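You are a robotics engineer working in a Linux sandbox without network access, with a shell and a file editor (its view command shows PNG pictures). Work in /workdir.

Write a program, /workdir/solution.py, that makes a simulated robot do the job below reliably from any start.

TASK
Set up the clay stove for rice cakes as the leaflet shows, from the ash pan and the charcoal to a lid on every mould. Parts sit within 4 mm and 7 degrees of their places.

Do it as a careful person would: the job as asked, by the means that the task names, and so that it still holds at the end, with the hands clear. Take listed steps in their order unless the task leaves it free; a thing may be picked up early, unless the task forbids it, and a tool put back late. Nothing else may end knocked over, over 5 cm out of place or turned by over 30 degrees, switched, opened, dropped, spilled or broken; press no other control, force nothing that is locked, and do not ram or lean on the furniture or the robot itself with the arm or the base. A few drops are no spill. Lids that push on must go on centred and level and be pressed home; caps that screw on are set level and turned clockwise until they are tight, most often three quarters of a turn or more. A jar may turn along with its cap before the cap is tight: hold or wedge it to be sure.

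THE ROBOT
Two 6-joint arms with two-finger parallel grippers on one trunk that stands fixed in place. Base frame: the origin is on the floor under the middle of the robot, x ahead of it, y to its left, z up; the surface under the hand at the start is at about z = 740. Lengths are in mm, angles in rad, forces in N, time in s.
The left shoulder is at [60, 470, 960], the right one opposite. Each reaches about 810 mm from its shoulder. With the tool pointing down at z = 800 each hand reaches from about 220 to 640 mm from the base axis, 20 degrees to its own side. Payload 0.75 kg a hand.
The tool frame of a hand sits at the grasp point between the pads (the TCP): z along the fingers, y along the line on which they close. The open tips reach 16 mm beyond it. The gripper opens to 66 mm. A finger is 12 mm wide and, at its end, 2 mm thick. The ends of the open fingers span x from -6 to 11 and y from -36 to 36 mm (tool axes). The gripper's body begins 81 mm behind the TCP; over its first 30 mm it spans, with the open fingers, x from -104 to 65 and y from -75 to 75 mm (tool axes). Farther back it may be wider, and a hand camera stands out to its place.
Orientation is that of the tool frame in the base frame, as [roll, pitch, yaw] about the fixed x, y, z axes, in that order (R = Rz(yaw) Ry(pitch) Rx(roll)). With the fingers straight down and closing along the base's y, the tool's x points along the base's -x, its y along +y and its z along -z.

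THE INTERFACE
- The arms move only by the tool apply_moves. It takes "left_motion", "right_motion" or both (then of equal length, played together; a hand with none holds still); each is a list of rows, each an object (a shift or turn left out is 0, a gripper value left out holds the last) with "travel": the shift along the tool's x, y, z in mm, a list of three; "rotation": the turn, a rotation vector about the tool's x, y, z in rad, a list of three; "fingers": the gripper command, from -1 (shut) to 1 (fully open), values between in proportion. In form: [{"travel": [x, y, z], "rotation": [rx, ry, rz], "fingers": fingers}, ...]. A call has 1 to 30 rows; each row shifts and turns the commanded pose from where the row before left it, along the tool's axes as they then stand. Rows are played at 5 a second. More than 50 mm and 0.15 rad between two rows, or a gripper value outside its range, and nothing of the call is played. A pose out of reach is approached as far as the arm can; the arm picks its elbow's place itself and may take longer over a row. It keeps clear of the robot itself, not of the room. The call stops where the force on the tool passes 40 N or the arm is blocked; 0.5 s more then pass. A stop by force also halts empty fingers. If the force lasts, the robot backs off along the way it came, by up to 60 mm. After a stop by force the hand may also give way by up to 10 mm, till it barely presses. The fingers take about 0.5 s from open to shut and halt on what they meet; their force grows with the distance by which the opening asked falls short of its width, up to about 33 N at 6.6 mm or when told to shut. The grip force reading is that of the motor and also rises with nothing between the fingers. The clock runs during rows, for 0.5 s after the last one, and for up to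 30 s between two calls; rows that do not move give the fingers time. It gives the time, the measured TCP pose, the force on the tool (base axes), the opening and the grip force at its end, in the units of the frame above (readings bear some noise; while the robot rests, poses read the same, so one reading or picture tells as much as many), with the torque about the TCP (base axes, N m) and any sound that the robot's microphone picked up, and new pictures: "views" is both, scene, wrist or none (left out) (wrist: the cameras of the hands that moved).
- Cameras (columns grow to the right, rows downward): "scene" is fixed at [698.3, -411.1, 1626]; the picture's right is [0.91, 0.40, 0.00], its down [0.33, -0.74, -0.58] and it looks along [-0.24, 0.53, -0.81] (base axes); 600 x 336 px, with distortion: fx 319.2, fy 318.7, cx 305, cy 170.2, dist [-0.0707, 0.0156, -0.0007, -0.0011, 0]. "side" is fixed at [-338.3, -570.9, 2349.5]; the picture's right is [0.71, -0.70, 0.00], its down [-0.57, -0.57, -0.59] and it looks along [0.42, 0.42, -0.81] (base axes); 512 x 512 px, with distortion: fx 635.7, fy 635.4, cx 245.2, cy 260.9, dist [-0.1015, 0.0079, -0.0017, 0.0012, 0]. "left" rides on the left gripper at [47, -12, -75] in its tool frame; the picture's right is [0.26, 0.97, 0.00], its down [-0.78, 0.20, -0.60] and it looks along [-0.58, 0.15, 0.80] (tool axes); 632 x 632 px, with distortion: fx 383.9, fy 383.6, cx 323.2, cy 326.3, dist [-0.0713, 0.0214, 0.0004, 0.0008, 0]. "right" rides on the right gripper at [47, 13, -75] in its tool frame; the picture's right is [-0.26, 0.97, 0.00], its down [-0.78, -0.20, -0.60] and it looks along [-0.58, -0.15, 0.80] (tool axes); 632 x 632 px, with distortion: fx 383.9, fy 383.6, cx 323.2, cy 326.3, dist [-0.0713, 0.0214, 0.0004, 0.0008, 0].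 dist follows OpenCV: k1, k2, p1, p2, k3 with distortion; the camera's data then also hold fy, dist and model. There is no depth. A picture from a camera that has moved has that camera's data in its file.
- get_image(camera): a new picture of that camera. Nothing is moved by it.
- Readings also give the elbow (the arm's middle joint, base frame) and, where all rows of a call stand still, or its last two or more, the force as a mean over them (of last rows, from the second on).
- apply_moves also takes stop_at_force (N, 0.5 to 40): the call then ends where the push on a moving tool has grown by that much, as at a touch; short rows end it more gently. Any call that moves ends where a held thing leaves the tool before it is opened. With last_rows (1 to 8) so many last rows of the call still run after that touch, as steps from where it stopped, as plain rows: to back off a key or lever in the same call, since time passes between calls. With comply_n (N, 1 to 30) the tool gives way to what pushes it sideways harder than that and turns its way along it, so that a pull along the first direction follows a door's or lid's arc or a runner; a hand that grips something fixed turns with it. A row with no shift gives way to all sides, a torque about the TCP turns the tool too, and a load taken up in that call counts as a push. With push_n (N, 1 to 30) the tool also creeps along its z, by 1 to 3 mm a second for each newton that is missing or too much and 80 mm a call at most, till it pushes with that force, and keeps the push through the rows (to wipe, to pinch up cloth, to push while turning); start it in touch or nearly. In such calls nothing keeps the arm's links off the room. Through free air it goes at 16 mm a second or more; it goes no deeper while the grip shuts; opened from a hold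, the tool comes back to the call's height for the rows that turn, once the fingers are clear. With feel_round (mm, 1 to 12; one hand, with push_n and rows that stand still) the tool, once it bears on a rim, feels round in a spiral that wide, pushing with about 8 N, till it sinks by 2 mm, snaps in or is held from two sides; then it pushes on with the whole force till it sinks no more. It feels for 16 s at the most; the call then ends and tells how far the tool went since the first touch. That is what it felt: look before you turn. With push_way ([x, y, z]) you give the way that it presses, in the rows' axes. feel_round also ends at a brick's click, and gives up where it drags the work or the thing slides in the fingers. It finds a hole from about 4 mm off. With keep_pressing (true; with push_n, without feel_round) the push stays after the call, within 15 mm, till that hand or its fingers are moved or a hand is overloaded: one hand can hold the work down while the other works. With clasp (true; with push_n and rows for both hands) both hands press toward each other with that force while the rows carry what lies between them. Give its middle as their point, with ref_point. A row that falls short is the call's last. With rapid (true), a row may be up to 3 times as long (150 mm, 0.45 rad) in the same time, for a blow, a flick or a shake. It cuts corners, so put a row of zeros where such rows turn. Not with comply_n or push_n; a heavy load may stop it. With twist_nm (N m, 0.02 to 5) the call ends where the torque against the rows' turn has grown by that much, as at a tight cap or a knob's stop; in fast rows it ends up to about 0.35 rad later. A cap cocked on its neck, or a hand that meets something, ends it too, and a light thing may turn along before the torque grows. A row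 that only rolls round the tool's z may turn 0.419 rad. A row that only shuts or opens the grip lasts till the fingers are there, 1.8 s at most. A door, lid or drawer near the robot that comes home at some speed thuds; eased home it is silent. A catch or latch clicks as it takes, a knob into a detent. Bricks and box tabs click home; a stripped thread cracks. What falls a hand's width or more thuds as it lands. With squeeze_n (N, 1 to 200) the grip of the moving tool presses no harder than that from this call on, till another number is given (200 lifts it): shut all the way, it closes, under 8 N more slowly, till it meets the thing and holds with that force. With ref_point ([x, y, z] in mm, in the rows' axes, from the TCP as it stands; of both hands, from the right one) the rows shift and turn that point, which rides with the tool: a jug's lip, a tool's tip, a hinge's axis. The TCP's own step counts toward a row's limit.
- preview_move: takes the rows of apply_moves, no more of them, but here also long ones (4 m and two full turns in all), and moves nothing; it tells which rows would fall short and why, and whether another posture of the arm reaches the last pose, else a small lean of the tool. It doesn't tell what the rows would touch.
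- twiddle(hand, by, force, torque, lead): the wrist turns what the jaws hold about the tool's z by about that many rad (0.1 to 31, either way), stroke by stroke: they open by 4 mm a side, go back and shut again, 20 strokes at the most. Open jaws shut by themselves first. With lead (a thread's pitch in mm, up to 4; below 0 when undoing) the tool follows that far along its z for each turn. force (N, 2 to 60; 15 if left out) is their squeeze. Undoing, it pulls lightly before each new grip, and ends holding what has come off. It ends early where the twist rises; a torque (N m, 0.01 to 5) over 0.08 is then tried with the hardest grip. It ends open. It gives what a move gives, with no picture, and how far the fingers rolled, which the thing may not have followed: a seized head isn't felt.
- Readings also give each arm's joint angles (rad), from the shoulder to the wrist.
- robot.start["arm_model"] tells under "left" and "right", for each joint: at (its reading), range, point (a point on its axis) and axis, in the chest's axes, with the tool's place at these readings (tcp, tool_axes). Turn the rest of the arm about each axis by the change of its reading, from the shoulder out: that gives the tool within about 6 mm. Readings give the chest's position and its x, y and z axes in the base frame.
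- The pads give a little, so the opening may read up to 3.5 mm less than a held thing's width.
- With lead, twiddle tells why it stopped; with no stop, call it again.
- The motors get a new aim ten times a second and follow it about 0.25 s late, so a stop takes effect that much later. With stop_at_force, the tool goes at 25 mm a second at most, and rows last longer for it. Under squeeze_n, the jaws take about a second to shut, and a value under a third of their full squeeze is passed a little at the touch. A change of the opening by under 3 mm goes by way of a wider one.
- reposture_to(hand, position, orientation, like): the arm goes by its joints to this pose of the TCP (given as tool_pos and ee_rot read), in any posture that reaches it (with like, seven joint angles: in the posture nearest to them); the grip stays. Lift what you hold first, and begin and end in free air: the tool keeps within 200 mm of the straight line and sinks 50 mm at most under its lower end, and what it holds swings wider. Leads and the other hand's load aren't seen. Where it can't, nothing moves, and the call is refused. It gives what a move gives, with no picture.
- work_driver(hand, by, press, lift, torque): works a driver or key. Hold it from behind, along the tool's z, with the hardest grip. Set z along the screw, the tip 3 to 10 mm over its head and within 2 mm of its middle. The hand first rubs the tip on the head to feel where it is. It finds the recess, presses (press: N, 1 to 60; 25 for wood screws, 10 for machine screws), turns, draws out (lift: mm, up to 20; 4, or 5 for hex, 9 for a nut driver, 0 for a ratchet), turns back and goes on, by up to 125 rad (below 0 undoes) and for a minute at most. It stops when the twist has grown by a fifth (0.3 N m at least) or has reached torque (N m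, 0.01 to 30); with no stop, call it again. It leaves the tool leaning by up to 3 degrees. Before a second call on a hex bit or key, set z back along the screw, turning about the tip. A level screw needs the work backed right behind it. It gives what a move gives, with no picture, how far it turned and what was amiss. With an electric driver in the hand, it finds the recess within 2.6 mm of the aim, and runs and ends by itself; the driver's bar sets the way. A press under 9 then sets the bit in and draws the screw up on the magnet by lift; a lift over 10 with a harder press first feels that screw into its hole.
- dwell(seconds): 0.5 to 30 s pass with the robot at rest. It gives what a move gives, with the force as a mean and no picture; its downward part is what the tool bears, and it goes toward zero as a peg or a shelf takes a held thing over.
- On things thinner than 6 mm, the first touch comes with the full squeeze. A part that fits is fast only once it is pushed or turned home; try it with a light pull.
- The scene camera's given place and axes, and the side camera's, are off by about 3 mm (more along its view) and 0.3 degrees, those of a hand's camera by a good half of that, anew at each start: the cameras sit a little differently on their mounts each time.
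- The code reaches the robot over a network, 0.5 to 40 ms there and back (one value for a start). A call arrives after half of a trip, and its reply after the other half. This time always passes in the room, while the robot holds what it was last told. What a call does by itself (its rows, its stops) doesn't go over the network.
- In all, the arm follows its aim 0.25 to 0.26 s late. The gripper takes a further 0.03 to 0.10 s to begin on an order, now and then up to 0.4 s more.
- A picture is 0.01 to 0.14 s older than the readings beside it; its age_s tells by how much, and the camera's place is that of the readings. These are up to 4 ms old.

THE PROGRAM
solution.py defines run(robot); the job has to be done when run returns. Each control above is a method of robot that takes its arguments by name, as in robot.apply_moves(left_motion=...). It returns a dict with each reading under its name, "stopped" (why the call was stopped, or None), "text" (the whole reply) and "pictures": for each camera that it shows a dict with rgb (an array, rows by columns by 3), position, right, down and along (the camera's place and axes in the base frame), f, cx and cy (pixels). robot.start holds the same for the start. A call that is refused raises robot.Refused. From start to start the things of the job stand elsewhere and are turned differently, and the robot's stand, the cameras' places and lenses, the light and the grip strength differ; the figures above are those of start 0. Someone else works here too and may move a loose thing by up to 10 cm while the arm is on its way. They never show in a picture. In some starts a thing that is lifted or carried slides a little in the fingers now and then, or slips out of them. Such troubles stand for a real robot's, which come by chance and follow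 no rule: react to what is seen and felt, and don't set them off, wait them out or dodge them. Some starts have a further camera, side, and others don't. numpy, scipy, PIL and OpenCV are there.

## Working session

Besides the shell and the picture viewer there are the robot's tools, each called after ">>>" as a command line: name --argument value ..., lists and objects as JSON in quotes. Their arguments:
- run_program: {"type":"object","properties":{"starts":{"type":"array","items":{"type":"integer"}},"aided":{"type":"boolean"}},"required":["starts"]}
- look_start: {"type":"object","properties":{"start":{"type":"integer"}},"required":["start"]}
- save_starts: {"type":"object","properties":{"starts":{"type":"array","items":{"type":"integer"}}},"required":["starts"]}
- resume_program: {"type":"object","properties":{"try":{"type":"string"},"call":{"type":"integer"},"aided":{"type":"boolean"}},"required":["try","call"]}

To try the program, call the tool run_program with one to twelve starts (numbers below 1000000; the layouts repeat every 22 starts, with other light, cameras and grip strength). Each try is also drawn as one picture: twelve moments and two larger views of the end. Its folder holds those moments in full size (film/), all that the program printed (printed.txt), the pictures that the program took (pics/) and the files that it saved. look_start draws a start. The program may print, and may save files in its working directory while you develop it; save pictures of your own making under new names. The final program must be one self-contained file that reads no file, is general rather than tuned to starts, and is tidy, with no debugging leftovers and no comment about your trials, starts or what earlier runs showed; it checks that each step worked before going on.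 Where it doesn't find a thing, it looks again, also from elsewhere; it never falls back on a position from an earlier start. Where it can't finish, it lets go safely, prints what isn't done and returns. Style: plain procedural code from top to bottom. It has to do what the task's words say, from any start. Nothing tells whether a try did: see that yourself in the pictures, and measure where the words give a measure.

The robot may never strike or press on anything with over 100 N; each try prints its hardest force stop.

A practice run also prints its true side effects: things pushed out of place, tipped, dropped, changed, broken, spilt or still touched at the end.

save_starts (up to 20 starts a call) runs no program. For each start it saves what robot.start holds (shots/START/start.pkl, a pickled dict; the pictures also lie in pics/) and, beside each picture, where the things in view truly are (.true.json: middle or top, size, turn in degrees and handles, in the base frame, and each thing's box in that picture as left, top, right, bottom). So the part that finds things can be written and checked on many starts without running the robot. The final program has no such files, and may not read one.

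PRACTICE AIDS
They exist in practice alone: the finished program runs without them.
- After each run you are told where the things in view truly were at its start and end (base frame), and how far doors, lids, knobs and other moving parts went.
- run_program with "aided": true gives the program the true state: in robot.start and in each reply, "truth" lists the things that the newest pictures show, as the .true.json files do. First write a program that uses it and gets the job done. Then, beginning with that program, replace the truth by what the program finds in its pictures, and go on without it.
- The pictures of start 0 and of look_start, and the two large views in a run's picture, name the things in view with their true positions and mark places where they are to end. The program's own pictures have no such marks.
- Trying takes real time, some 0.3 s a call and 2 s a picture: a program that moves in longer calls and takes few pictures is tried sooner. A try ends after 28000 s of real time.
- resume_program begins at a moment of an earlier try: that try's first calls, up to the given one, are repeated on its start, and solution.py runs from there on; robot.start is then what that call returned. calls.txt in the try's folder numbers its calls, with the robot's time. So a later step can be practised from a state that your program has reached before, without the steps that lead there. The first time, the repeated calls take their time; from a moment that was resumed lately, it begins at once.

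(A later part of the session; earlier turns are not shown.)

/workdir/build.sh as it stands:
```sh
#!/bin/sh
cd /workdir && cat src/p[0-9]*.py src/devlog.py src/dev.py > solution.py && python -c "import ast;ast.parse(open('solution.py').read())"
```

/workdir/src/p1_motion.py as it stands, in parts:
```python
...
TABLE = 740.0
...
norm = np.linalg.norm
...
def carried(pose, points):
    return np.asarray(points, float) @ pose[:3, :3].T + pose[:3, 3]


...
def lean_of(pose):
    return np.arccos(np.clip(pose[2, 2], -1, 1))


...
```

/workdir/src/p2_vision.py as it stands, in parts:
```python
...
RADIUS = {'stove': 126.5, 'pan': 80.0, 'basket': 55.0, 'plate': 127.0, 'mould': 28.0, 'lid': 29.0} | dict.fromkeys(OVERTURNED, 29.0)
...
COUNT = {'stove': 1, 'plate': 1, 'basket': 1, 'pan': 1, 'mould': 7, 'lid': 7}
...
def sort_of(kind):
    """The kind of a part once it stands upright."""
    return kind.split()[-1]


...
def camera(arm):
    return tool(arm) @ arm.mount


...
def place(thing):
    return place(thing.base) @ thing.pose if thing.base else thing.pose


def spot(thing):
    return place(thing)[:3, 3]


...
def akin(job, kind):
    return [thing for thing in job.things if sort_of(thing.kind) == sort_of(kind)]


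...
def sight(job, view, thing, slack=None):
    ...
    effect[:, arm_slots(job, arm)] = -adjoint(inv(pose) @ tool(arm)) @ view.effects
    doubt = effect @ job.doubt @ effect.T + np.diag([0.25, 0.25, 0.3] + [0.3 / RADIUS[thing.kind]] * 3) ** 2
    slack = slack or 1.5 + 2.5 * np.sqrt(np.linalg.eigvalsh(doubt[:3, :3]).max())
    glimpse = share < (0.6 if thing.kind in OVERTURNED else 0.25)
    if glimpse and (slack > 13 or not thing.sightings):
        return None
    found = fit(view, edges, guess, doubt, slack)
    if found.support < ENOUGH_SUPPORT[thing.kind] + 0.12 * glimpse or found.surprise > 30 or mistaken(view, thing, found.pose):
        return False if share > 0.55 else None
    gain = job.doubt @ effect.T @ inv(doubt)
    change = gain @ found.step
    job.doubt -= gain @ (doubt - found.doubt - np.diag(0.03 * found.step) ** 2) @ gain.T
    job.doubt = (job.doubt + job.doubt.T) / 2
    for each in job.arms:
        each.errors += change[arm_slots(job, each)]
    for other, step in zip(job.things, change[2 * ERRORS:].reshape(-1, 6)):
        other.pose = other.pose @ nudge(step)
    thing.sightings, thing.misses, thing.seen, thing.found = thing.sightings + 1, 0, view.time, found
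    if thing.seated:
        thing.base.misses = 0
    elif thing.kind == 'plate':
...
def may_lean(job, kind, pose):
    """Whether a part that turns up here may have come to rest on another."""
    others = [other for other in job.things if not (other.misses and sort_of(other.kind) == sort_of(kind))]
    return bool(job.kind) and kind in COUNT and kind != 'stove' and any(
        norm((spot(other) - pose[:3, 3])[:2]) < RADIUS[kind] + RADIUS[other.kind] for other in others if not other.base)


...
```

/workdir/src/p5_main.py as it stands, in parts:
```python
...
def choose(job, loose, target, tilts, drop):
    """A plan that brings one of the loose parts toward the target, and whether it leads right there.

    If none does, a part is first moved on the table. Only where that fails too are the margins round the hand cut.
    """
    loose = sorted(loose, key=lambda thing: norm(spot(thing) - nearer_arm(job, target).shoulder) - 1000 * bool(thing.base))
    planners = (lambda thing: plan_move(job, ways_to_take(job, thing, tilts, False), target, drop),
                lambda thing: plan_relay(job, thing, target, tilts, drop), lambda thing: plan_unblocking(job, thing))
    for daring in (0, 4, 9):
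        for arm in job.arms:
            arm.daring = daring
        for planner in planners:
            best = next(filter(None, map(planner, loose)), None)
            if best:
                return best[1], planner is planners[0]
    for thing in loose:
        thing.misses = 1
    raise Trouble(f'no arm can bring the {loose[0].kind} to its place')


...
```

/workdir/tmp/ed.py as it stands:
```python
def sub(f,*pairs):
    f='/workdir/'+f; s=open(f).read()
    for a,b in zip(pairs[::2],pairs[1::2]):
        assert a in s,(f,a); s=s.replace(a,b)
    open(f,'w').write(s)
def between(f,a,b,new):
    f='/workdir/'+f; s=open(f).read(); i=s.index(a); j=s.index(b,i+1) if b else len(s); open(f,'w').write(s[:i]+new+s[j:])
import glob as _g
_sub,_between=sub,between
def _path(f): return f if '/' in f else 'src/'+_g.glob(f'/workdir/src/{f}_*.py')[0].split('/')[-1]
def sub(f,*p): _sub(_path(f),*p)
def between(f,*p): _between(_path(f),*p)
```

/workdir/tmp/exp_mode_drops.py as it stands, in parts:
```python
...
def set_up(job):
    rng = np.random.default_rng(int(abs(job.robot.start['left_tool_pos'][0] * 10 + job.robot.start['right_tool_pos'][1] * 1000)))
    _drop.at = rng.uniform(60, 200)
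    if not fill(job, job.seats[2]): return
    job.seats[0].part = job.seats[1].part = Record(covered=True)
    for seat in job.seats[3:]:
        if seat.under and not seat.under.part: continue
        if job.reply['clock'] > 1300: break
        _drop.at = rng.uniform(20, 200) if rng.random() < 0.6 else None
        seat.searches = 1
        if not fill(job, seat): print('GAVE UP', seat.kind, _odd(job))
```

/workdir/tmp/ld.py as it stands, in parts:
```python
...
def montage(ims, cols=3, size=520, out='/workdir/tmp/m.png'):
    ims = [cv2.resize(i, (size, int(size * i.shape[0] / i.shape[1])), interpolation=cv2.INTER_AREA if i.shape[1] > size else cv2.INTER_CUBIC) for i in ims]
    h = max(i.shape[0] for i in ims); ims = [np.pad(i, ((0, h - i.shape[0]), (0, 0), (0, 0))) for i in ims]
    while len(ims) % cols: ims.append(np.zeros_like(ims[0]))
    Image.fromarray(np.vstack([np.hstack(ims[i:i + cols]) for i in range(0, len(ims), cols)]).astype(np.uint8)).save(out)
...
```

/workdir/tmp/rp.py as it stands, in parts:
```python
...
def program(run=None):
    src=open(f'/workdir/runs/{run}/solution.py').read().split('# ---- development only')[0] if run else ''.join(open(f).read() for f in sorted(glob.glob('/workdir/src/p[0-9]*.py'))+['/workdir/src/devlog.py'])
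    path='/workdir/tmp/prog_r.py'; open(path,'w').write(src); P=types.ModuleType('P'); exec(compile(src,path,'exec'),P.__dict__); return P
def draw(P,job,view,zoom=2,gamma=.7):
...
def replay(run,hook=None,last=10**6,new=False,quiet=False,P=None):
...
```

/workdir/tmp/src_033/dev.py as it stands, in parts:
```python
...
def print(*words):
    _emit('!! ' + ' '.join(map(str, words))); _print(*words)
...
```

>>> run_program --starts '[157,158,159,160]' --aided true

```text
start 157: the program ran to its end; ended at 419 s after 220 calls; force stops 0; side effects: none; picture: runs/035_start157/film.png
truly, at the start (base frame, mm): clay stove middle [484.0, 375.0, 800.0], turned 87.0 degrees; ash pan middle [293.0, 634.0, 756.0], turned 8.0 degrees; charcoal basket middle [279.0, 886.0, 768.0], turned -154.0 degrees; mould plate middle [482.0, 667.0, 745.0], turned -88.0 degrees; clay mould middle [279.0, 281.0, 751.0], turned -164.0 degrees; mould lid middle [266.0, 45.0, 757.0], turned -121.0 degrees; clay mould middle [279.0, -92.0, 751.0], turned 87.0 degrees; mould lid middle [342.0, 188.0, 757.0], turned -67.0 degrees; clay mould middle [355.0, 68.0, 751.0], turned -91.0 degrees; mould lid middle [432.0, 74.0, 757.0], turned -86.0 degrees; clay mould middle [276.0, 396.0, 751.0], turned -70.0 degrees; mould lid middle [597.0, -141.0, 757.0], turned -56.0 degrees; clay mould middle [557.0, -19.0, 751.0], turned -85.0 degrees; mould lid middle [520.0, 175.0, 757.0], turned -87.0 degrees; clay mould middle [445.0, -16.0, 751.0], turned 158.0 degrees; mould lid middle [653.0, 92.0, 757.0], turned -141.0 degrees
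truly, at the end (base frame, mm): clay stove middle [484.0, 375.0, 800.0], turned 87.0 degrees; ash pan middle [293.0, 634.0, 756.0], turned 8.0 degrees; charcoal basket middle [279.0, 886.0, 768.0], turned -154.0 degrees; mould plate middle [482.0, 667.0, 745.0], turned -88.0 degrees; clay mould middle [279.0, 281.0, 751.0], turned -164.0 degrees; mould lid middle [266.0, 45.0, 757.0], turned -121.0 degrees; clay mould middle [279.0, -92.0, 751.0], turned 87.0 degrees; mould lid middle [351.0, 196.0, 757.0], turned -70.0 degrees; clay mould middle [408.0, 4.0, 751.0], turned -158.0 degrees; mould lid middle [368.0, 106.0, 757.0], turned -79.0 degrees; clay mould middle [276.0, 396.0, 751.0], turned -70.0 degrees; mould lid middle [597.0, -141.0, 757.0], turned -56.0 degrees; clay mould middle [557.0, -19.0, 751.0], turned -85.0 degrees; mould lid middle [550.0, 165.0, 757.0], turned -85.0 degrees; clay mould middle [418.0, 177.0, 751.0], turned 86.0 degrees; mould lid middle [463.0, 139.0, 764.0], turned 113.0 degrees
the left arm was stopped: stopped in row 5 (left hand): the held thing left the tool; the commanded pose is now the measured one
the left arm was stopped: stopped in row 16 (left hand): the held thing left the tool; the commanded pose is now the measured one
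the lid is not where it was seen
Not done: 1 plate, 1 basket, 1 pan, 7 mould, 7 lid
clock 418.6 calls 221

start 158: the program ran to its end; ended at 598 s after 269 calls; force stops 0; side effects: none; picture: runs/035_start158/film.png
truly, at the start (base frame, mm): clay stove middle [473.0, 170.0, 800.0], turned -87.0 degrees; ash pan middle [292.0, 444.0, 756.0], turned -1.0 degrees; charcoal basket middle [327.0, 664.0, 768.0], turned -171.0 degrees; mould plate middle [496.0, 447.0, 745.0], turned -90.0 degrees; clay mould middle [254.0, 129.0, 751.0], turned 96.0 degrees; mould lid middle [202.0, -126.0, 757.0], turned -155.0 degrees; clay mould middle [342.0, -112.0, 751.0], turned -6.0 degrees; mould lid middle [443.0, -20.0, 757.0], turned -100.0 degrees; clay mould middle [592.0, -313.0, 751.0], turned -12.0 degrees; mould lid middle [331.0, -29.0, 757.0], turned 12.0 degrees; clay mould middle [480.0, -98.0, 751.0], turned 0.0 degrees; mould lid middle [365.0, -203.0, 757.0], turned 164.0 degrees; clay mould middle [468.0, -200.0, 751.0], turned -161.0 degrees; mould lid middle [546.0, -17.0, 757.0], turned -78.0 degrees; clay mould middle [585.0, -202.0, 751.0], turned -91.0 degrees; mould lid middle [632.0, -119.0, 757.0], turned 115.0 degrees
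truly, at the end (base frame, mm): clay stove middle [469.0, 175.0, 800.0], turned -87.0 degrees; ash pan middle [292.0, 444.0, 756.0], turned -1.0 degrees; charcoal basket middle [327.0, 664.0, 768.0], turned -171.0 degrees; mould plate middle [496.0, 447.0, 745.0], turned -90.0 degrees; clay mould middle [254.0, 129.0, 751.0], turned 96.0 degrees; mould lid middle [470.0, 30.0, 757.0], turned 78.0 degrees; clay mould middle [276.0, -111.0, 764.0], turned -23.0 degrees; mould lid middle [416.0, -52.0, 757.0], turned 16.0 degrees; clay mould middle [466.0, -202.0, 764.0], turned -26.0 degrees; mould lid middle [329.0, -29.0, 757.0], turned 13.0 degrees; clay mould middle [276.0, -114.0, 751.0], turned 83.0 degrees; mould lid middle [515.0, -269.0, 757.0], turned 117.0 degrees; clay mould middle [468.0, -200.0, 751.0], turned -161.0 degrees; mould lid middle [337.0, 66.0, 757.0], turned -74.0 degrees; clay mould middle [432.0, -312.0, 751.0], turned -154.0 degrees; mould lid middle [632.0, -119.0, 757.0], turned 115.0 degrees
the mould is not where it was seen
the mould is not where it was seen
the mould is not where it was seen
the mould is not where it was seen
Not done: 1 plate, 1 basket, 1 pan, 7 mould, 7 lid
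clock 598.1 calls 270

start 159: the program ran to its end; ended at 412 s after 192 calls; force stops 0; side effects: none; picture: runs/035_start159/film.png
truly, at the start (base frame, mm): clay stove middle [537.0, 385.0, 800.0], turned -90.0 degrees; ash pan middle [359.0, 624.0, 756.0], turned 17.0 degrees; charcoal basket middle [366.0, 860.0, 768.0], turned -94.0 degrees; mould plate middle [562.0, 714.0, 745.0], turned 87.0 degrees; clay mould middle [290.0, 272.0, 751.0], turned 45.0 degrees; mould lid middle [316.0, 115.0, 757.0], turned 113.0 degrees; clay mould middle [433.0, -17.0, 751.0], turned -159.0 degrees; mould lid middle [377.0, 203.0, 757.0], turned -94.0 degrees; clay mould middle [635.0, -117.0, 751.0], turned -38.0 degrees; mould lid middle [334.0, -2.0, 757.0], turned -111.0 degrees; clay mould middle [540.0, 177.0, 751.0], turned -70.0 degrees; mould lid middle [548.0, 82.0, 757.0], turned -101.0 degrees; clay mould middle [650.0, 104.0, 751.0], turned -142.0 degrees; mould lid middle [715.0, 259.0, 757.0], turned 170.0 degrees; clay mould middle [580.0, -27.0, 751.0], turned 103.0 degrees; mould lid middle [380.0, -142.0, 757.0], turned 52.0 degrees
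truly, at the end (base frame, mm): clay stove middle [537.0, 385.0, 800.0], turned -90.0 degrees; ash pan middle [359.0, 624.0, 756.0], turned 17.0 degrees; charcoal basket middle [366.0, 860.0, 768.0], turned -94.0 degrees; mould plate middle [562.0, 714.0, 745.0], turned 87.0 degrees; clay mould middle [301.0, 240.0, 751.0], turned 174.0 degrees; mould lid middle [359.0, 77.0, 757.0], turned 178.0 degrees; clay mould middle [436.0, -16.0, 751.0], turned -158.0 degrees; mould lid middle [442.0, -101.0, 757.0], turned -86.0 degrees; clay mould middle [303.0, 141.0, 751.0], turned 30.0 degrees; mould lid middle [332.0, 0.0, 757.0], turned -112.0 degrees; clay mould middle [543.0, 182.0, 751.0], turned -67.0 degrees; mould lid middle [555.0, 94.0, 757.0], turned -99.0 degrees; clay mould middle [650.0, 104.0, 751.0], turned -142.0 degrees; clay mould middle [443.0, 79.0, 751.0], turned 121.0 degrees; mould lid middle [364.0, 319.0, 757.0], turned 13.0 degrees; clay mould middle [517.0, 138.0, 755.0], turned 170.0 degrees
the fingers missed the lid
the lid is not where it was seen
the left arm was stopped: stopped in row 9 (left hand): the held thing left the tool; the commanded pose is now the measured one
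Not done: 1 plate, 1 basket, 1 pan, 7 mould, 7 lid
clock 412.5 calls 193

start 160: the program ran to its end; ended at 431 s after 214 calls; force stops 0; side effects: none; picture: runs/035_start160/film.png
truly, at the start (base frame, mm): clay stove middle [457.0, 249.0, 800.0], turned 179.0 degrees; ash pan middle [260.0, 439.0, 756.0], turned 5.0 degrees; charcoal basket middle [274.0, 726.0, 768.0], turned 97.0 degrees; mould plate middle [480.0, 598.0, 745.0], turned -82.0 degrees; clay mould middle [270.0, 173.0, 751.0], turned 98.0 degrees; mould lid middle [271.0, -255.0, 757.0], turned -73.0 degrees; clay mould middle [487.0, -224.0, 751.0], turned 168.0 degrees; mould lid middle [356.0, 32.0, 757.0], turned 128.0 degrees; clay mould middle [265.0, -115.0, 751.0], turned 127.0 degrees; mould lid middle [355.0, -79.0, 757.0], turned -86.0 degrees; clay mould middle [256.0, 15.0, 751.0], turned -152.0 degrees; mould lid middle [467.0, -15.0, 757.0], turned -89.0 degrees; clay mould middle [475.0, -105.0, 751.0], turned 32.0 degrees; mould lid middle [574.0, 67.0, 757.0], turned -84.0 degrees; clay mould middle [611.0, -22.0, 751.0], turned 6.0 degrees; mould lid middle [577.0, -194.0, 757.0], turned 60.0 degrees
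truly, at the end (base frame, mm): clay stove middle [457.0, 249.0, 800.0], turned 179.0 degrees; ash pan middle [260.0, 439.0, 756.0], turned 5.0 degrees; charcoal basket middle [274.0, 726.0, 768.0], turned 97.0 degrees; mould plate middle [480.0, 598.0, 745.0], turned -82.0 degrees; clay mould middle [269.0, 175.0, 751.0], turned 98.0 degrees; mould lid middle [271.0, -255.0, 757.0], turned -73.0 degrees; clay mould middle [492.0, -226.0, 751.0], turned 170.0 degrees; mould lid middle [240.0, 55.0, 757.0], turned 20.0 degrees; clay mould middle [257.0, -116.0, 751.0], turned 120.0 degrees; mould lid middle [353.0, -86.0, 757.0], turned -84.0 degrees; clay mould middle [292.0, 122.0, 751.0], turned -130.0 degrees; mould lid middle [320.0, -27.0, 757.0], turned 153.0 degrees; clay mould middle [240.0, 296.0, 751.0], turned -55.0 degrees; mould lid middle [443.0, -45.0, 757.0], turned 117.0 degrees; clay mould middle [611.0, -22.0, 751.0], turned 6.0 degrees; mould lid middle [577.0, -194.0, 757.0], turned 60.0 degrees
there is no room to turn the overturned mould up
there is no room to turn the overturned mould up
there is no room to turn the overturned mould up
there is no room to turn the overturned mould up
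the fingers missed the mould
the mould is not where it was seen
Not done: 1 plate, 1 basket, 1 pan, 7 mould, 7 lid
clock 431.3 calls 215
```

```bash
cd /workdir && for r in 157 158 159 160; do grep "INJECT\|!!\|RESULT\|map \[\|no inj" runs/035_start$r/dev.txt | cut -c1-200; echo; done
```

```text
22 !! the left arm was stopped: stopped in row 5 (left hand): the held thing left the tool; the commanded pose is now the measured one
22 no injection mould
41 INJECTED lid on lid at [449.  49.] [('lid', [464, 31, 765], 25)]
42 map [('lid', [460, 39, 747], 22)][]
53 RESULT lid True []
67 INJECTED mould on lid at [463. 113.] []
68 map [][]
76 !! the left arm was stopped: stopped in row 16 (left hand): the held thing left the tool; the commanded pose is now the measured one
81 map [][]
92 RESULT mould True []
103 INJECTED lid on lid at [318. 182.] [('lid', [305, 170, 762], 13)]
104 map [('lid', [307, 184, 744], 11)][]
114 RESULT lid True []
128 INJECTED mould on mould at [470. 195.] [('mould', [470, 184, 755], 16)]
129 map [('mould', [466, 196, 744], 14)][]
139 RESULT mould True []
150 INJECTED lid on lid at [413.  68.] [('lid', [396, 56, 766], 37)]
151 map [('lid', [400, 63, 750], 21)][]
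153 !! the lid is not where it was seen
157 map [('lid', [401, 61, 750], 37)][]
169 RESULT lid True []
183 INJECTED mould on mould at [443.  29.] []
184 map [][]
196 RESULT mould True []
207 INJECTED lid on lid at [435. 132.] [('lid', [463, 139, 764], 21)]
208 map [('lid', [447, 97, 742], 1)][]
218 RESULT lid True [('lid', [463, 139, 764], 21)]
220 !! Not done: 1 plate, 1 basket, 1 pan, 7 mould, 7 lid

24 INJECTED mould on lid at [529. -33.] []
25 map [('mould', [519, -44, 740], 1)][]
37 RESULT mould True []
49 INJECTED lid on lid at [483.  -9.] [('lid', [514, -20, 764], 21)]
50 map [('lid', [514, -8, 747], 20)][]
63 RESULT lid True []
75 INJECTED mould on mould at [ 475. -172.] [('mould', [466, -202, 764], 0)]
78 map [('mould', [463, -190, 753], 0)][]
79 !! the mould is not where it was seen
83 map [('mould', [463, -190, 753], 0)][]
84 !! the mould is not where it was seen
88 map [('mould', [463, -190, 753], 0)][]
89 !! the mould is not where it was seen
93 map [('mould', [463, -190, 753], 0)][]
94 !! the mould is not where it was seen
94 RESULT mould False [('mould', [466, -202, 764], 0)]
110 INJECTED lid on lid at [441.  16.] [('lid', [469, 31, 759], 4), ('mould', [466, -202, 764], 0)]
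111 map [('mould', [463, -189, 753], 0), ('lid', [437, -5, 738], 1)][]
121 RESULT lid True [('mould', [466, -202, 764], 0)]
134 INJECTED mould on lid at [ 520. -288.] [('mould', [466, -202, 764], 0)]
135 map [('mould', [462, -189, 753], 0), ('lid', [468, 48, 737], 1)][]
145 RESULT mould True [('mould', [466, -202, 764], 0)]
158 INJECTED lid on lid at [545.  30.] [('mould', [466, -202, 764], 0)]
163 map [('mould', [463, -187, 753], 0), ('lid', [466, 47, 738], 1)][]
173 RESULT lid True [('mould', [466, -202, 764], 0)]
185 INJECTED mould on mould at [429. -93.] [('mould', [457, -108, 764], 0), ('mould', [466, -202, 764], 0)]
186 map [('mould', [462, -187, 753], 0), ('overturned lid', [570, 73, 740], 0), ('mould', [453, -94, 751], 1)][]
197 RESULT mould True [('mould', [276, -111, 764], 0), ('mould', [466, -202, 764], 0)]
253 INJECTED lid on lid at [374.  -8.] [('mould', [276, -111, 764], 0), ('mould', [466, -202, 764], 0)]
254 map [('mould', [462, -188, 753], 0), ('overturned lid', [570, 72, 740], 0)]['mould', 'overturned mould']
266 RESULT lid True [('mould', [276, -111, 764], 0), ('mould', [466, -202, 764], 0)]
269 !! Not done: 1 plate, 1 basket, 1 pan, 7 mould, 7 lid

28 INJECTED mould on lid at [390. 247.] []
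29 map [][]
39 RESULT mould True []
50 INJECTED lid on lid at [535.  51.] [('lid', [544, 52, 766], 35)]
51 map [('lid', [543, 62, 750], 35)][]
62 RESULT lid True []
75 INJECTED mould on mould at [617. -25.] [('mould', [629, -25, 755], 16)]
76 map [('mould', [624, -25, 746], 15)][]
86 RESULT mould True []
100 INJECTED lid on lid at [350. 118.] [('lid', [359, 115, 766], 37)]
107 map [('lid', [355, 106, 745], 6)][]
113 !! the fingers missed the lid
116 map [('lid', [357, 108, 750], 22)][]
118 !! the lid is not where it was seen
121 map [('lid', [357, 118, 747], 20)][]
132 RESULT lid True []
138 !! the left arm was stopped: stopped in row 9 (left hand): the held thing left the tool; the commanded pose is now the measured one
138 no injection mould
154 INJECTED lid on lid at [367. -33.] [('mould', [517, 138, 755], 16)]
155 map [('mould', [515, 142, 744], 16), ('lid', [393, -53, 741], 1)][]
167 RESULT lid True []
178 INJECTED mould on lid at [515.  67.] [('mould', [528, 68, 757], 29), ('mould', [517, 138, 755], 16)]
179 map [('mould', [514, 142, 744], 17), ('mould', [528, 73, 747], 29)][]
190 RESULT mould True []
190 no injection lid
192 !! Not done: 1 plate, 1 basket, 1 pan, 7 mould, 7 lid

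23 INJECTED mould on lid at [336.  59.] [('mould', [292, 122, 751], 180)]
24 map [('overturned mould', [291, 123, 740], 0)][]
24 !! there is no room to turn the overturned mould up
27 map [('overturned mould', [291, 123, 740], 0)][]
27 !! there is no room to turn the overturned mould up
29 map [('overturned mould', [291, 123, 740], 0)][]
29 !! there is no room to turn the overturned mould up
31 map [('overturned mould', [291, 123, 740], 0)][]
31 !! there is no room to turn the overturned mould up
31 RESULT mould False [('mould', [292, 122, 751], 180)]
44 INJECTED lid on lid at [377. -59.] [('mould', [292, 122, 751], 180)]
45 map [('overturned mould', [291, 109, 740], 0)][]
57 RESULT lid True [('mould', [292, 122, 751], 180)]
69 INJECTED mould on lid at [336. -79.] [('mould', [292, 122, 751], 180), ('mould', [341, -48, 757], 25)]
70 map [('overturned mould', [292, 107, 740], 0), ('mould', [341, -66, 747], 25)][]
82 RESULT mould True [('mould', [292, 122, 751], 180)]
94 INJECTED lid on lid at [556.  39.] [('mould', [292, 122, 751], 180)]
95 map [('overturned mould', [291, 106, 740], 0)][]
105 RESULT lid True [('mould', [292, 122, 751], 180), ('lid', [459, -8, 759], 4)]
117 INJECTED mould on mould at [ 444. -218.] [('mould', [292, 122, 751], 180), ('lid', [459, -8, 759], 4)]
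118 map [('overturned mould', [292, 106, 740], 0), ('mould', [442, -221, 746], 9)][]
128 RESULT mould True [('mould', [292, 122, 751], 180), ('lid', [459, -8, 759], 4)]
141 INJECTED lid on lid at [345.  -4.] [('mould', [292, 122, 751], 180)]
142 map [('overturned mould', [291, 105, 740], 0)][]
153 RESULT lid True [('mould', [292, 122, 751], 180)]
165 INJECTED mould on mould at [ 296. -123.] [('mould', [292, 122, 751], 180)]
166 map [('overturned mould', [291, 106, 740], 0), ('mould', [307, -133, 745], 15)][]
170 !! the fingers missed the mould
173 map [('overturned mould', [291, 106, 740], 0), ('mould', [307, -134, 744], 15)][]
174 !! the mould is not where it was seen
177 map [('overturned mould', [291, 105, 740], 0), ('mould', [313, -136, 740], 2)][]
188 RESULT mould True [('mould', [292, 122, 751], 180)]
199 INJECTED lid on lid at [245. -16.] [('mould', [292, 122, 751], 180), ('lid', [245, -5, 766], 37)]
200 map [('overturned mould', [291, 105, 740], 0), ('lid', [250, -28, 751], 37)][]
212 RESULT lid True [('mould', [292, 122, 751], 180)]
214 !! Not done: 1 plate, 1 basket, 1 pan, 7 mould, 7 lid
```

```bash
cd /workdir/tmp && cat > rx.py <<'E'
# replays an experiment run with its experiment code: rx.py RUN calls...
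from rp import *
import sys, re
run=sys.argv[1]; want=[int(a) for a in sys.argv[2:] if a.isdigit()]; ims=[]
P=program(None if '-n' in sys.argv else run)
mode=[a[5:] for a in sys.argv if a.startswith('mode=')][0]
exec(open(f'/workdir/tmp/exp_mode_{mode}.py').read(),P.__dict__)
def hook(P,i,job,v):
    if i in want:
        im=draw(P,job,v); cv2.putText(im,str(i),(20,60),0,2,(255,255,0),4); ims.append(im)
        print(i,[(t.kind,P.spot(t).round().tolist(),round(P.lean_of(P.place(t))/P.DEG),t.misses,t.seen==v.time and round(float(t.found.support),2)) for t in job.things if not t.seated and t.kind!='stove' and (t.misses or t.seen==v.time)])
replay(run,hook,max(want),quiet=True,P=P)
if ims: montage(ims,cols=1 if len(ims)==1 else 2 if len(ims)<=4 else 3,size=1000 if len(ims)==1 else 700 if len(ims)<=4 else 480)
E
python rx.py 035_start158 78 79 163 186 mode=lean 2>&1 | tail -8 | cut -c1-600
```

```text
78 [('mould', [582.0, -188.0, 740.0], 0, 0, 1.0), ('mould', [465.0, -187.0, 740.0], 0, 0, 1.0), ('lid', [628.0, -105.0, 740.0], 0, 0, 0.82), ('mould', [451.0, -97.0, 740.0], 0, 0, 1.0), ('lid', [514.0, -259.0, 740.0], 0, 0, 1.0), ('mould', [463.0, -190.0, 753.0], 0, 0, 0.82)]
79 [('mould', [582.0, -188.0, 740.0], 0, 0, 1.0), ('lid', [628.0, -105.0, 740.0], 0, 0, 0.9), ('lid', [552.0, 1.0, 740.0], 0, 0, 0.9), ('lid', [513.0, -259.0, 740.0], 0, 0, 1.0), ('mould', [463.0, -190.0, 753.0], 0, 0, 1.0)]
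the mould is not where it was seen
the mould is not where it was seen
the mould is not where it was seen
the mould is not where it was seen
163 [('lid', [552.0, -10.0, 740.0], 0, 0, 0.9), ('lid', [466.0, 47.0, 738.0], 1, 0, 0.97), ('lid', [553.0, -9.0, 739.0], 0, 0, 0.82)]
186 [('lid', [326.0, -15.0, 740.0], 0, 0, 1.0), ('mould', [464.0, -185.0, 740.0], 0, 0, 1.0), ('lid', [627.0, -102.0, 740.0], 0, 0, 0.84), ('mould', [451.0, -94.0, 740.0], 0, 0, 1.0), ('lid', [512.0, -256.0, 740.0], 0, 0, 1.0), ('mould', [462.0, -187.0, 753.0], 0, 0, 0.83), ('lid', [465.0, 46.0, 739.0], 1, 0, 0.97), ('mould', [430.0, -298.0, 740.0], 0, 0, 1.0), ('lid', [331.0, 79.0, 740.0], 0, 0, 1.0), ('overturned lid', [570.0, 73.0, 740.0], 0, 0, 1.0), ('mould', [453.0, -94.0, 751.0], 1, 0, 0.91)]
```

View /workdir/tmp/m.png

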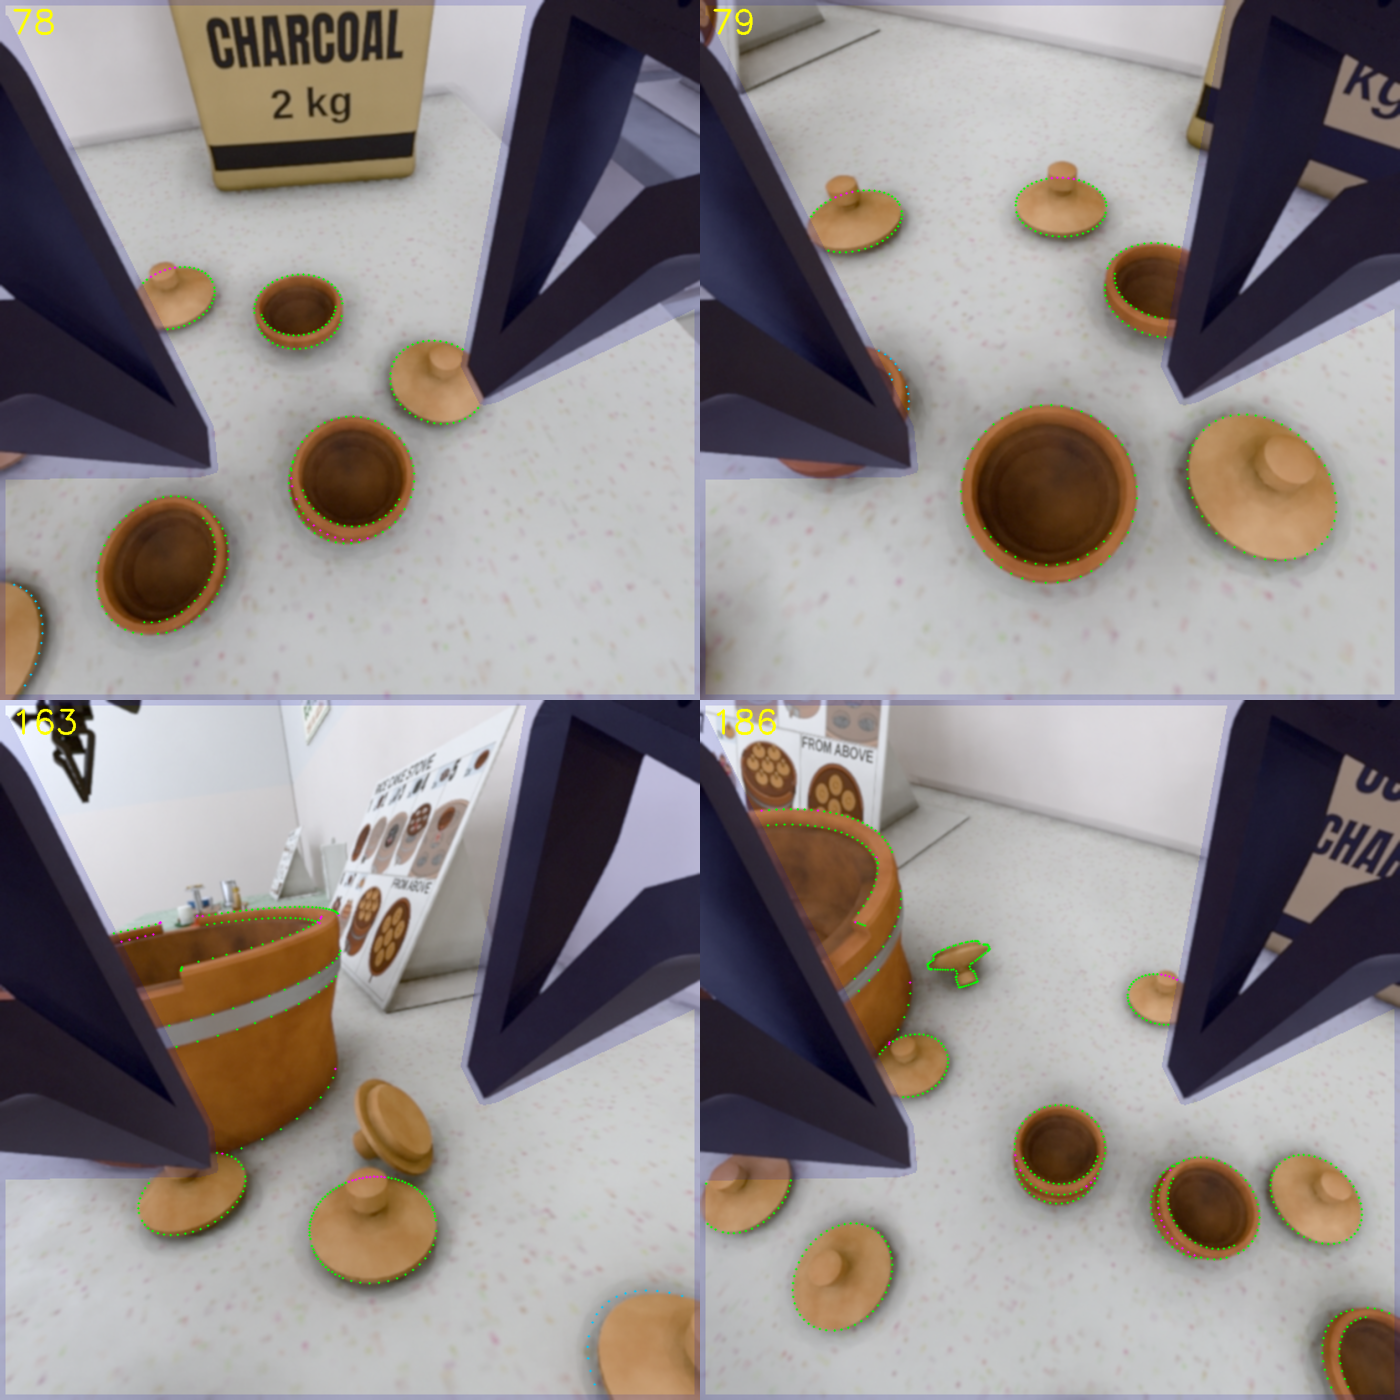

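```bash
cd /workdir/tmp && cat > e123.py <<'E'
from ed import *
sub('p2',
"""    others = [other for other in job.things if not (other.misses and sort_of(other.kind) == sort_of(kind))]
    return bool(job.kind) and kind in COUNT and kind != 'stove' and any(
        norm((spot(other) - pose[:3, 3])[:2]) < RADIUS[kind] + RADIUS[other.kind] for other in others if not other.base)
""", """    others = [other for other in job.things if other.sightings and not other.base]
    touches = any(norm((spot(other) - pose[:3, 3])[:2]) < RADIUS[kind] + RADIUS[other.kind] for other in others)
    return touches and bool(job.kind) and kind in COUNT and kind != 'stove'
""",
"""        return False if share > 0.55 else None
    gain""", """        return False if share > 0.55 else None
    if not thing.sightings and any(norm(spot(other) - carried(camera(arm), found.pose[:3, 3])) < 9
                                   for other in akin(job, thing.kind) if other.sightings and not other.misses):
        return False
    gain""")
sub('p5', "- 1000 * bool(thing.base))", "- 1000 * (spot(thing)[2] > TABLE + 5))")
E
python e123.py; cd ..; cp tmp/exp_mode_drops.py tmp/exp_mode.py; sed -i 's/_drop.at = rng.uniform(60, 200)/_drop.at = None/; s/rng.uniform(20, 200) if rng.random() < 0.6/rng.uniform(20, 150) if rng.random() < 0.7/; s/> 1300/> 1500/' tmp/exp_mode.py; cat tmp/exp_mode.py; ./build.sh
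```

```text
exec(open('/workdir/tmp/exp_drop.py').read())
def set_up(job):
    rng = np.random.default_rng(int(abs(job.robot.start['left_tool_pos'][0] * 10 + job.robot.start['right_tool_pos'][1] * 1000)))
    _drop.at = None
    if not fill(job, job.seats[2]): return
    job.seats[0].part = job.seats[1].part = Record(covered=True)
    for seat in job.seats[3:]:
        if seat.under and not seat.under.part: continue
        if job.reply['clock'] > 1500: break
        _drop.at = rng.uniform(20, 150) if rng.random() < 0.7 else None
        seat.searches = 1
        if not fill(job, seat): print('GAVE UP', seat.kind, _odd(job))
```

>>> run_program --starts '[161,162,163,164]' --aided true

```text
start 161: the program ran to its end; ended at 1180 s after 576 calls; force stops 0; side effects: none; picture: runs/036_start161/film.png
truly, at the start (base frame, mm): clay stove middle [499.0, 285.0, 800.0], turned -90.0 degrees; ash pan middle [260.0, 596.0, 756.0], turned 3.0 degrees; charcoal basket middle [280.0, 810.0, 768.0], turned 9.0 degrees; mould plate middle [472.0, 689.0, 745.0], turned 89.0 degrees; clay mould middle [272.0, 111.0, 751.0], turned 93.0 degrees; mould lid middle [286.0, 10.0, 757.0], turned -61.0 degrees; clay mould middle [244.0, -94.0, 751.0], turned 97.0 degrees; mould lid middle [306.0, 385.0, 757.0], turned 112.0 degrees; clay mould middle [325.0, -101.0, 751.0], turned 102.0 degrees; mould lid middle [377.0, -189.0, 757.0], turned 62.0 degrees; clay mould middle [465.0, 63.0, 751.0], turned -90.0 degrees; mould lid middle [467.0, -170.0, 757.0], turned -168.0 degrees; clay mould middle [382.0, -8.0, 751.0], turned -161.0 degrees; mould lid middle [352.0, 108.0, 757.0], turned 95.0 degrees; clay mould middle [513.0, -28.0, 751.0],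 turned 84.0 degrees; mould lid middle [667.0, 55.0, 757.0], turned 91.0 degrees
truly, at the end (base frame, mm): clay stove middle [499.0, 285.0, 800.0], turned -90.0 degrees; ash pan middle [260.0, 596.0, 756.0], turned 3.0 degrees; charcoal basket middle [280.0, 810.0, 768.0], turned 9.0 degrees; mould plate middle [500.0, 284.0, 857.0], turned 90.0 degrees; clay mould middle [500.0, 284.0, 861.0], turned 139.0 degrees; mould lid middle [465.0, 226.0, 884.0], turned -20.0 degrees; clay mould middle [466.0, 226.0, 861.0], turned 157.0 degrees; mould lid middle [499.0, 284.0, 884.0], turned 123.0 degrees; clay mould middle [534.0, 226.0, 861.0], turned 149.0 degrees; mould lid middle [583.0, -95.0, 757.0], turned -57.0 degrees; clay mould middle [465.0, 343.0, 861.0], turned -69.0 degrees; mould lid middle [567.0, 285.0, 884.0], turned 16.0 degrees; clay mould middle [431.0, 284.0, 861.0], turned -176.0 degrees; mould lid middle [429.0, 285.0, 884.0], turned -161.0 degrees; clay mould middle [564.0, 168.0, 758.0], turned 116.0 degrees; mould lid middle [533.0, 226.0, 884.0], turned -55.0 degrees
clock 1180.0 calls 577

start 162: the program ran to its end; ended at 1073 s after 506 calls; force stops 0; side effects: none; picture: runs/036_start162/film.png
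truly, at the start (base frame, mm): clay stove middle [467.0, 349.0, 800.0], turned -92.0 degrees; ash pan middle [261.0, 509.0, 756.0], turned 10.0 degrees; charcoal basket middle [252.0, 721.0, 768.0], turned -67.0 degrees; mould plate middle [486.0, 700.0, 745.0], turned -106.0 degrees; clay mould middle [255.0, 325.0, 751.0], turned 30.0 degrees; mould lid middle [263.0, 78.0, 757.0], turned -63.0 degrees; clay mould middle [259.0, -74.0, 751.0], turned 155.0 degrees; mould lid middle [274.0, 225.0, 757.0], turned 90.0 degrees; clay mould middle [370.0, -35.0, 751.0], turned -163.0 degrees; mould lid middle [666.0, 83.0, 757.0], turned 101.0 degrees; clay mould middle [454.0, 159.0, 751.0], turned -70.0 degrees; mould lid middle [336.0, -232.0, 757.0], turned -103.0 degrees; clay mould middle [555.0, 26.0, 751.0], turned 15.0 degrees; mould lid middle [658.0, 243.0, 757.0], turned -128.0 degrees; clay mould middle [634.0, -77.0, 751.0], turned 100.0 degrees; mould lid middle [474.0, -159.0, 757.0], turned 96.0 degrees
truly, at the end (base frame, mm): clay stove middle [467.0, 349.0, 800.0], turned -92.0 degrees; ash pan middle [271.0, 511.0, 756.0], turned 4.0 degrees; charcoal basket middle [252.0, 721.0, 768.0], turned -67.0 degrees; mould plate middle [467.0, 348.0, 857.0], turned 88.0 degrees; clay mould middle [467.0, 348.0, 861.0], turned 55.0 degrees; mould lid middle [467.0, 349.0, 884.0], turned 55.0 degrees; clay mould middle [498.0, 287.0, 861.0], turned 107.0 degrees; mould lid middle [335.0, 268.0, 757.0], turned -176.0 degrees; clay mould middle [400.0, 352.0, 861.0], turned 71.0 degrees; mould lid middle [504.0, 405.0, 884.0], turned 175.0 degrees; clay mould middle [462.0, 236.0, 874.0], turned 99.0 degrees; mould lid middle [399.0, 351.0, 884.0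], turned 59.0 degrees; clay mould middle [536.0, 346.0, 861.0], turned 85.0 degrees; mould lid middle [536.0, 346.0, 884.0], turned -162.0 degrees; clay mould middle [434.0, 409.0, 861.0], turned -77.0 degrees; mould lid middle [435.0, 409.0, 884.0], turned 98.0 degrees
clock 1072.6 calls 507

start 163: the program ran to its end; ended at 1525 s after 738 calls; force stops 0; side effects: none; picture: runs/036_start163/film.png
truly, at the start (base frame, mm): clay stove middle [490.0, 314.0, 800.0], turned -87.0 degrees; ash pan middle [294.0, 614.0, 756.0], turned 2.0 degrees; charcoal basket middle [294.0, 822.0, 768.0], turned -71.0 degrees; mould plate middle [485.0, 600.0, 745.0], turned -96.0 degrees; clay mould middle [235.0, 273.0, 751.0], turned 60.0 degrees; mould lid middle [356.0, 115.0, 757.0], turned -94.0 degrees; clay mould middle [319.0, -56.0, 751.0], turned 147.0 degrees; mould lid middle [257.0, 459.0, 757.0], turned 104.0 degrees; clay mould middle [342.0, 32.0, 751.0], turned -80.0 degrees; mould lid middle [280.0, -192.0, 757.0], turned -2.0 degrees; clay mould middle [469.0, 118.0, 751.0], turned -87.0 degrees; mould lid middle [431.0, -248.0, 757.0], turned -69.0 degrees; clay mould middle [451.0, -31.0, 751.0], turned -110.0 degrees; mould lid middle [586.0, 124.0, 757.0], turned -35.0 degrees; clay mould middle [569.0, 14.0, 751.0], turned -44.0 degrees; mould lid middle [668.0, -49.0, 757.0], turned -59.0 degrees
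truly, at the end (base frame, mm): clay stove middle [490.0, 314.0, 800.0], turned -87.0 degrees; ash pan middle [294.0, 614.0, 756.0], turned 2.0 degrees; charcoal basket middle [294.0, 822.0, 768.0], turned -71.0 degrees; mould plate middle [491.0, 314.0, 857.0], turned -87.0 degrees; clay mould middle [491.0, 313.0, 861.0], turned -96.0 degrees; mould lid middle [422.0, 311.0, 884.0], turned 57.0 degrees; clay mould middle [422.0, 310.0, 861.0], turned 44.0 degrees; mould lid middle [490.0, 313.0, 884.0], turned 46.0 degrees; clay mould middle [454.0, 369.0, 861.0], turned -66.0 degrees; mould lid middle [528.0, 259.0, 884.0], turned 56.0 degrees; clay mould middle [522.0, 374.0, 861.0], turned -35.0 degrees; mould lid middle [558.0, 318.0, 884.0], turned -20.0 degrees; clay mould middle [459.0, 253.0, 861.0], turned -147.0 degrees; mould lid middle [459.0, 252.0, 884.0], turned 13.0 degrees; clay mould middle [528.0, 258.0, 861.0], turned -29.0 degrees; mould lid middle [761.0, 18.0, 771.0], turned 139.0 degrees
clock 1524.9 calls 739

start 164: the program ran to its end; ended at 1145 s after 627 calls; force stops 0; side effects: none; picture: runs/036_start164/film.png
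truly, at the start (base frame, mm): clay stove middle [492.0, 320.0, 800.0], turned -91.0 degrees; ash pan middle [277.0, 556.0, 756.0], turned -25.0 degrees; charcoal basket middle [289.0, 733.0, 768.0], turned -88.0 degrees; mould plate middle [488.0, 611.0, 745.0], turned -91.0 degrees; clay mould middle [266.0, 103.0, 751.0], turned -14.0 degrees; mould lid middle [256.0, -26.0, 757.0], turned -45.0 degrees; clay mould middle [555.0, -135.0, 751.0], turned 89.0 degrees; mould lid middle [477.0, 82.0, 757.0], turned 55.0 degrees; clay mould middle [358.0, 97.0, 751.0], turned 122.0 degrees; mould lid middle [291.0, -167.0, 757.0], turned 12.0 degrees; clay mould middle [301.0, 252.0, 751.0], turned 75.0 degrees; mould lid middle [368.0, -26.0, 757.0], turned -12.0 degrees; clay mould middle [709.0, 188.0, 751.0], turned -15.0 degrees; mould lid middle [501.0, -42.0, 757.0], turned -83.0 degrees; clay mould middle [598.0, 29.0, 751.0], turned -91.0 degrees; mould lid middle [389.0, -204.0, 757.0], turned 90.0 degrees
truly, at the end (base frame, mm): clay stove middle [492.0, 320.0, 800.0], turned -91.0 degrees; ash pan middle [277.0, 556.0, 756.0], turned -25.0 degrees; charcoal basket middle [289.0, 733.0, 768.0], turned -88.0 degrees; mould plate middle [491.0, 319.0, 857.0], turned 89.0 degrees; clay mould middle [524.0, 260.0, 861.0], turned 16.0 degrees; mould lid middle [525.0, 260.0, 884.0], turned 103.0 degrees; clay mould middle [424.0, 319.0, 861.0], turned 179.0 degrees; mould lid middle [559.0, 318.0, 884.0], turned 119.0 degrees; clay mould middle [558.0, 318.0, 861.0], turned 42.0 degrees; mould lid middle [291.0, -167.0, 757.0], turned 12.0 degrees; clay mould middle [492.0, 319.0, 861.0], turned 179.0 degrees; mould lid middle [461.0, 262.0, 856.0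], turned 122.0 degrees; clay mould middle [658.0, 287.0, 751.0], turned -18.0 degrees; mould lid middle [501.0, -42.0, 757.0], turned -83.0 degrees; clay mould middle [527.0, 379.0, 861.0], turned -74.0 degrees; mould lid middle [389.0, -204.0, 757.0], turned 90.0 degrees
clock 1145.0 calls 628
```

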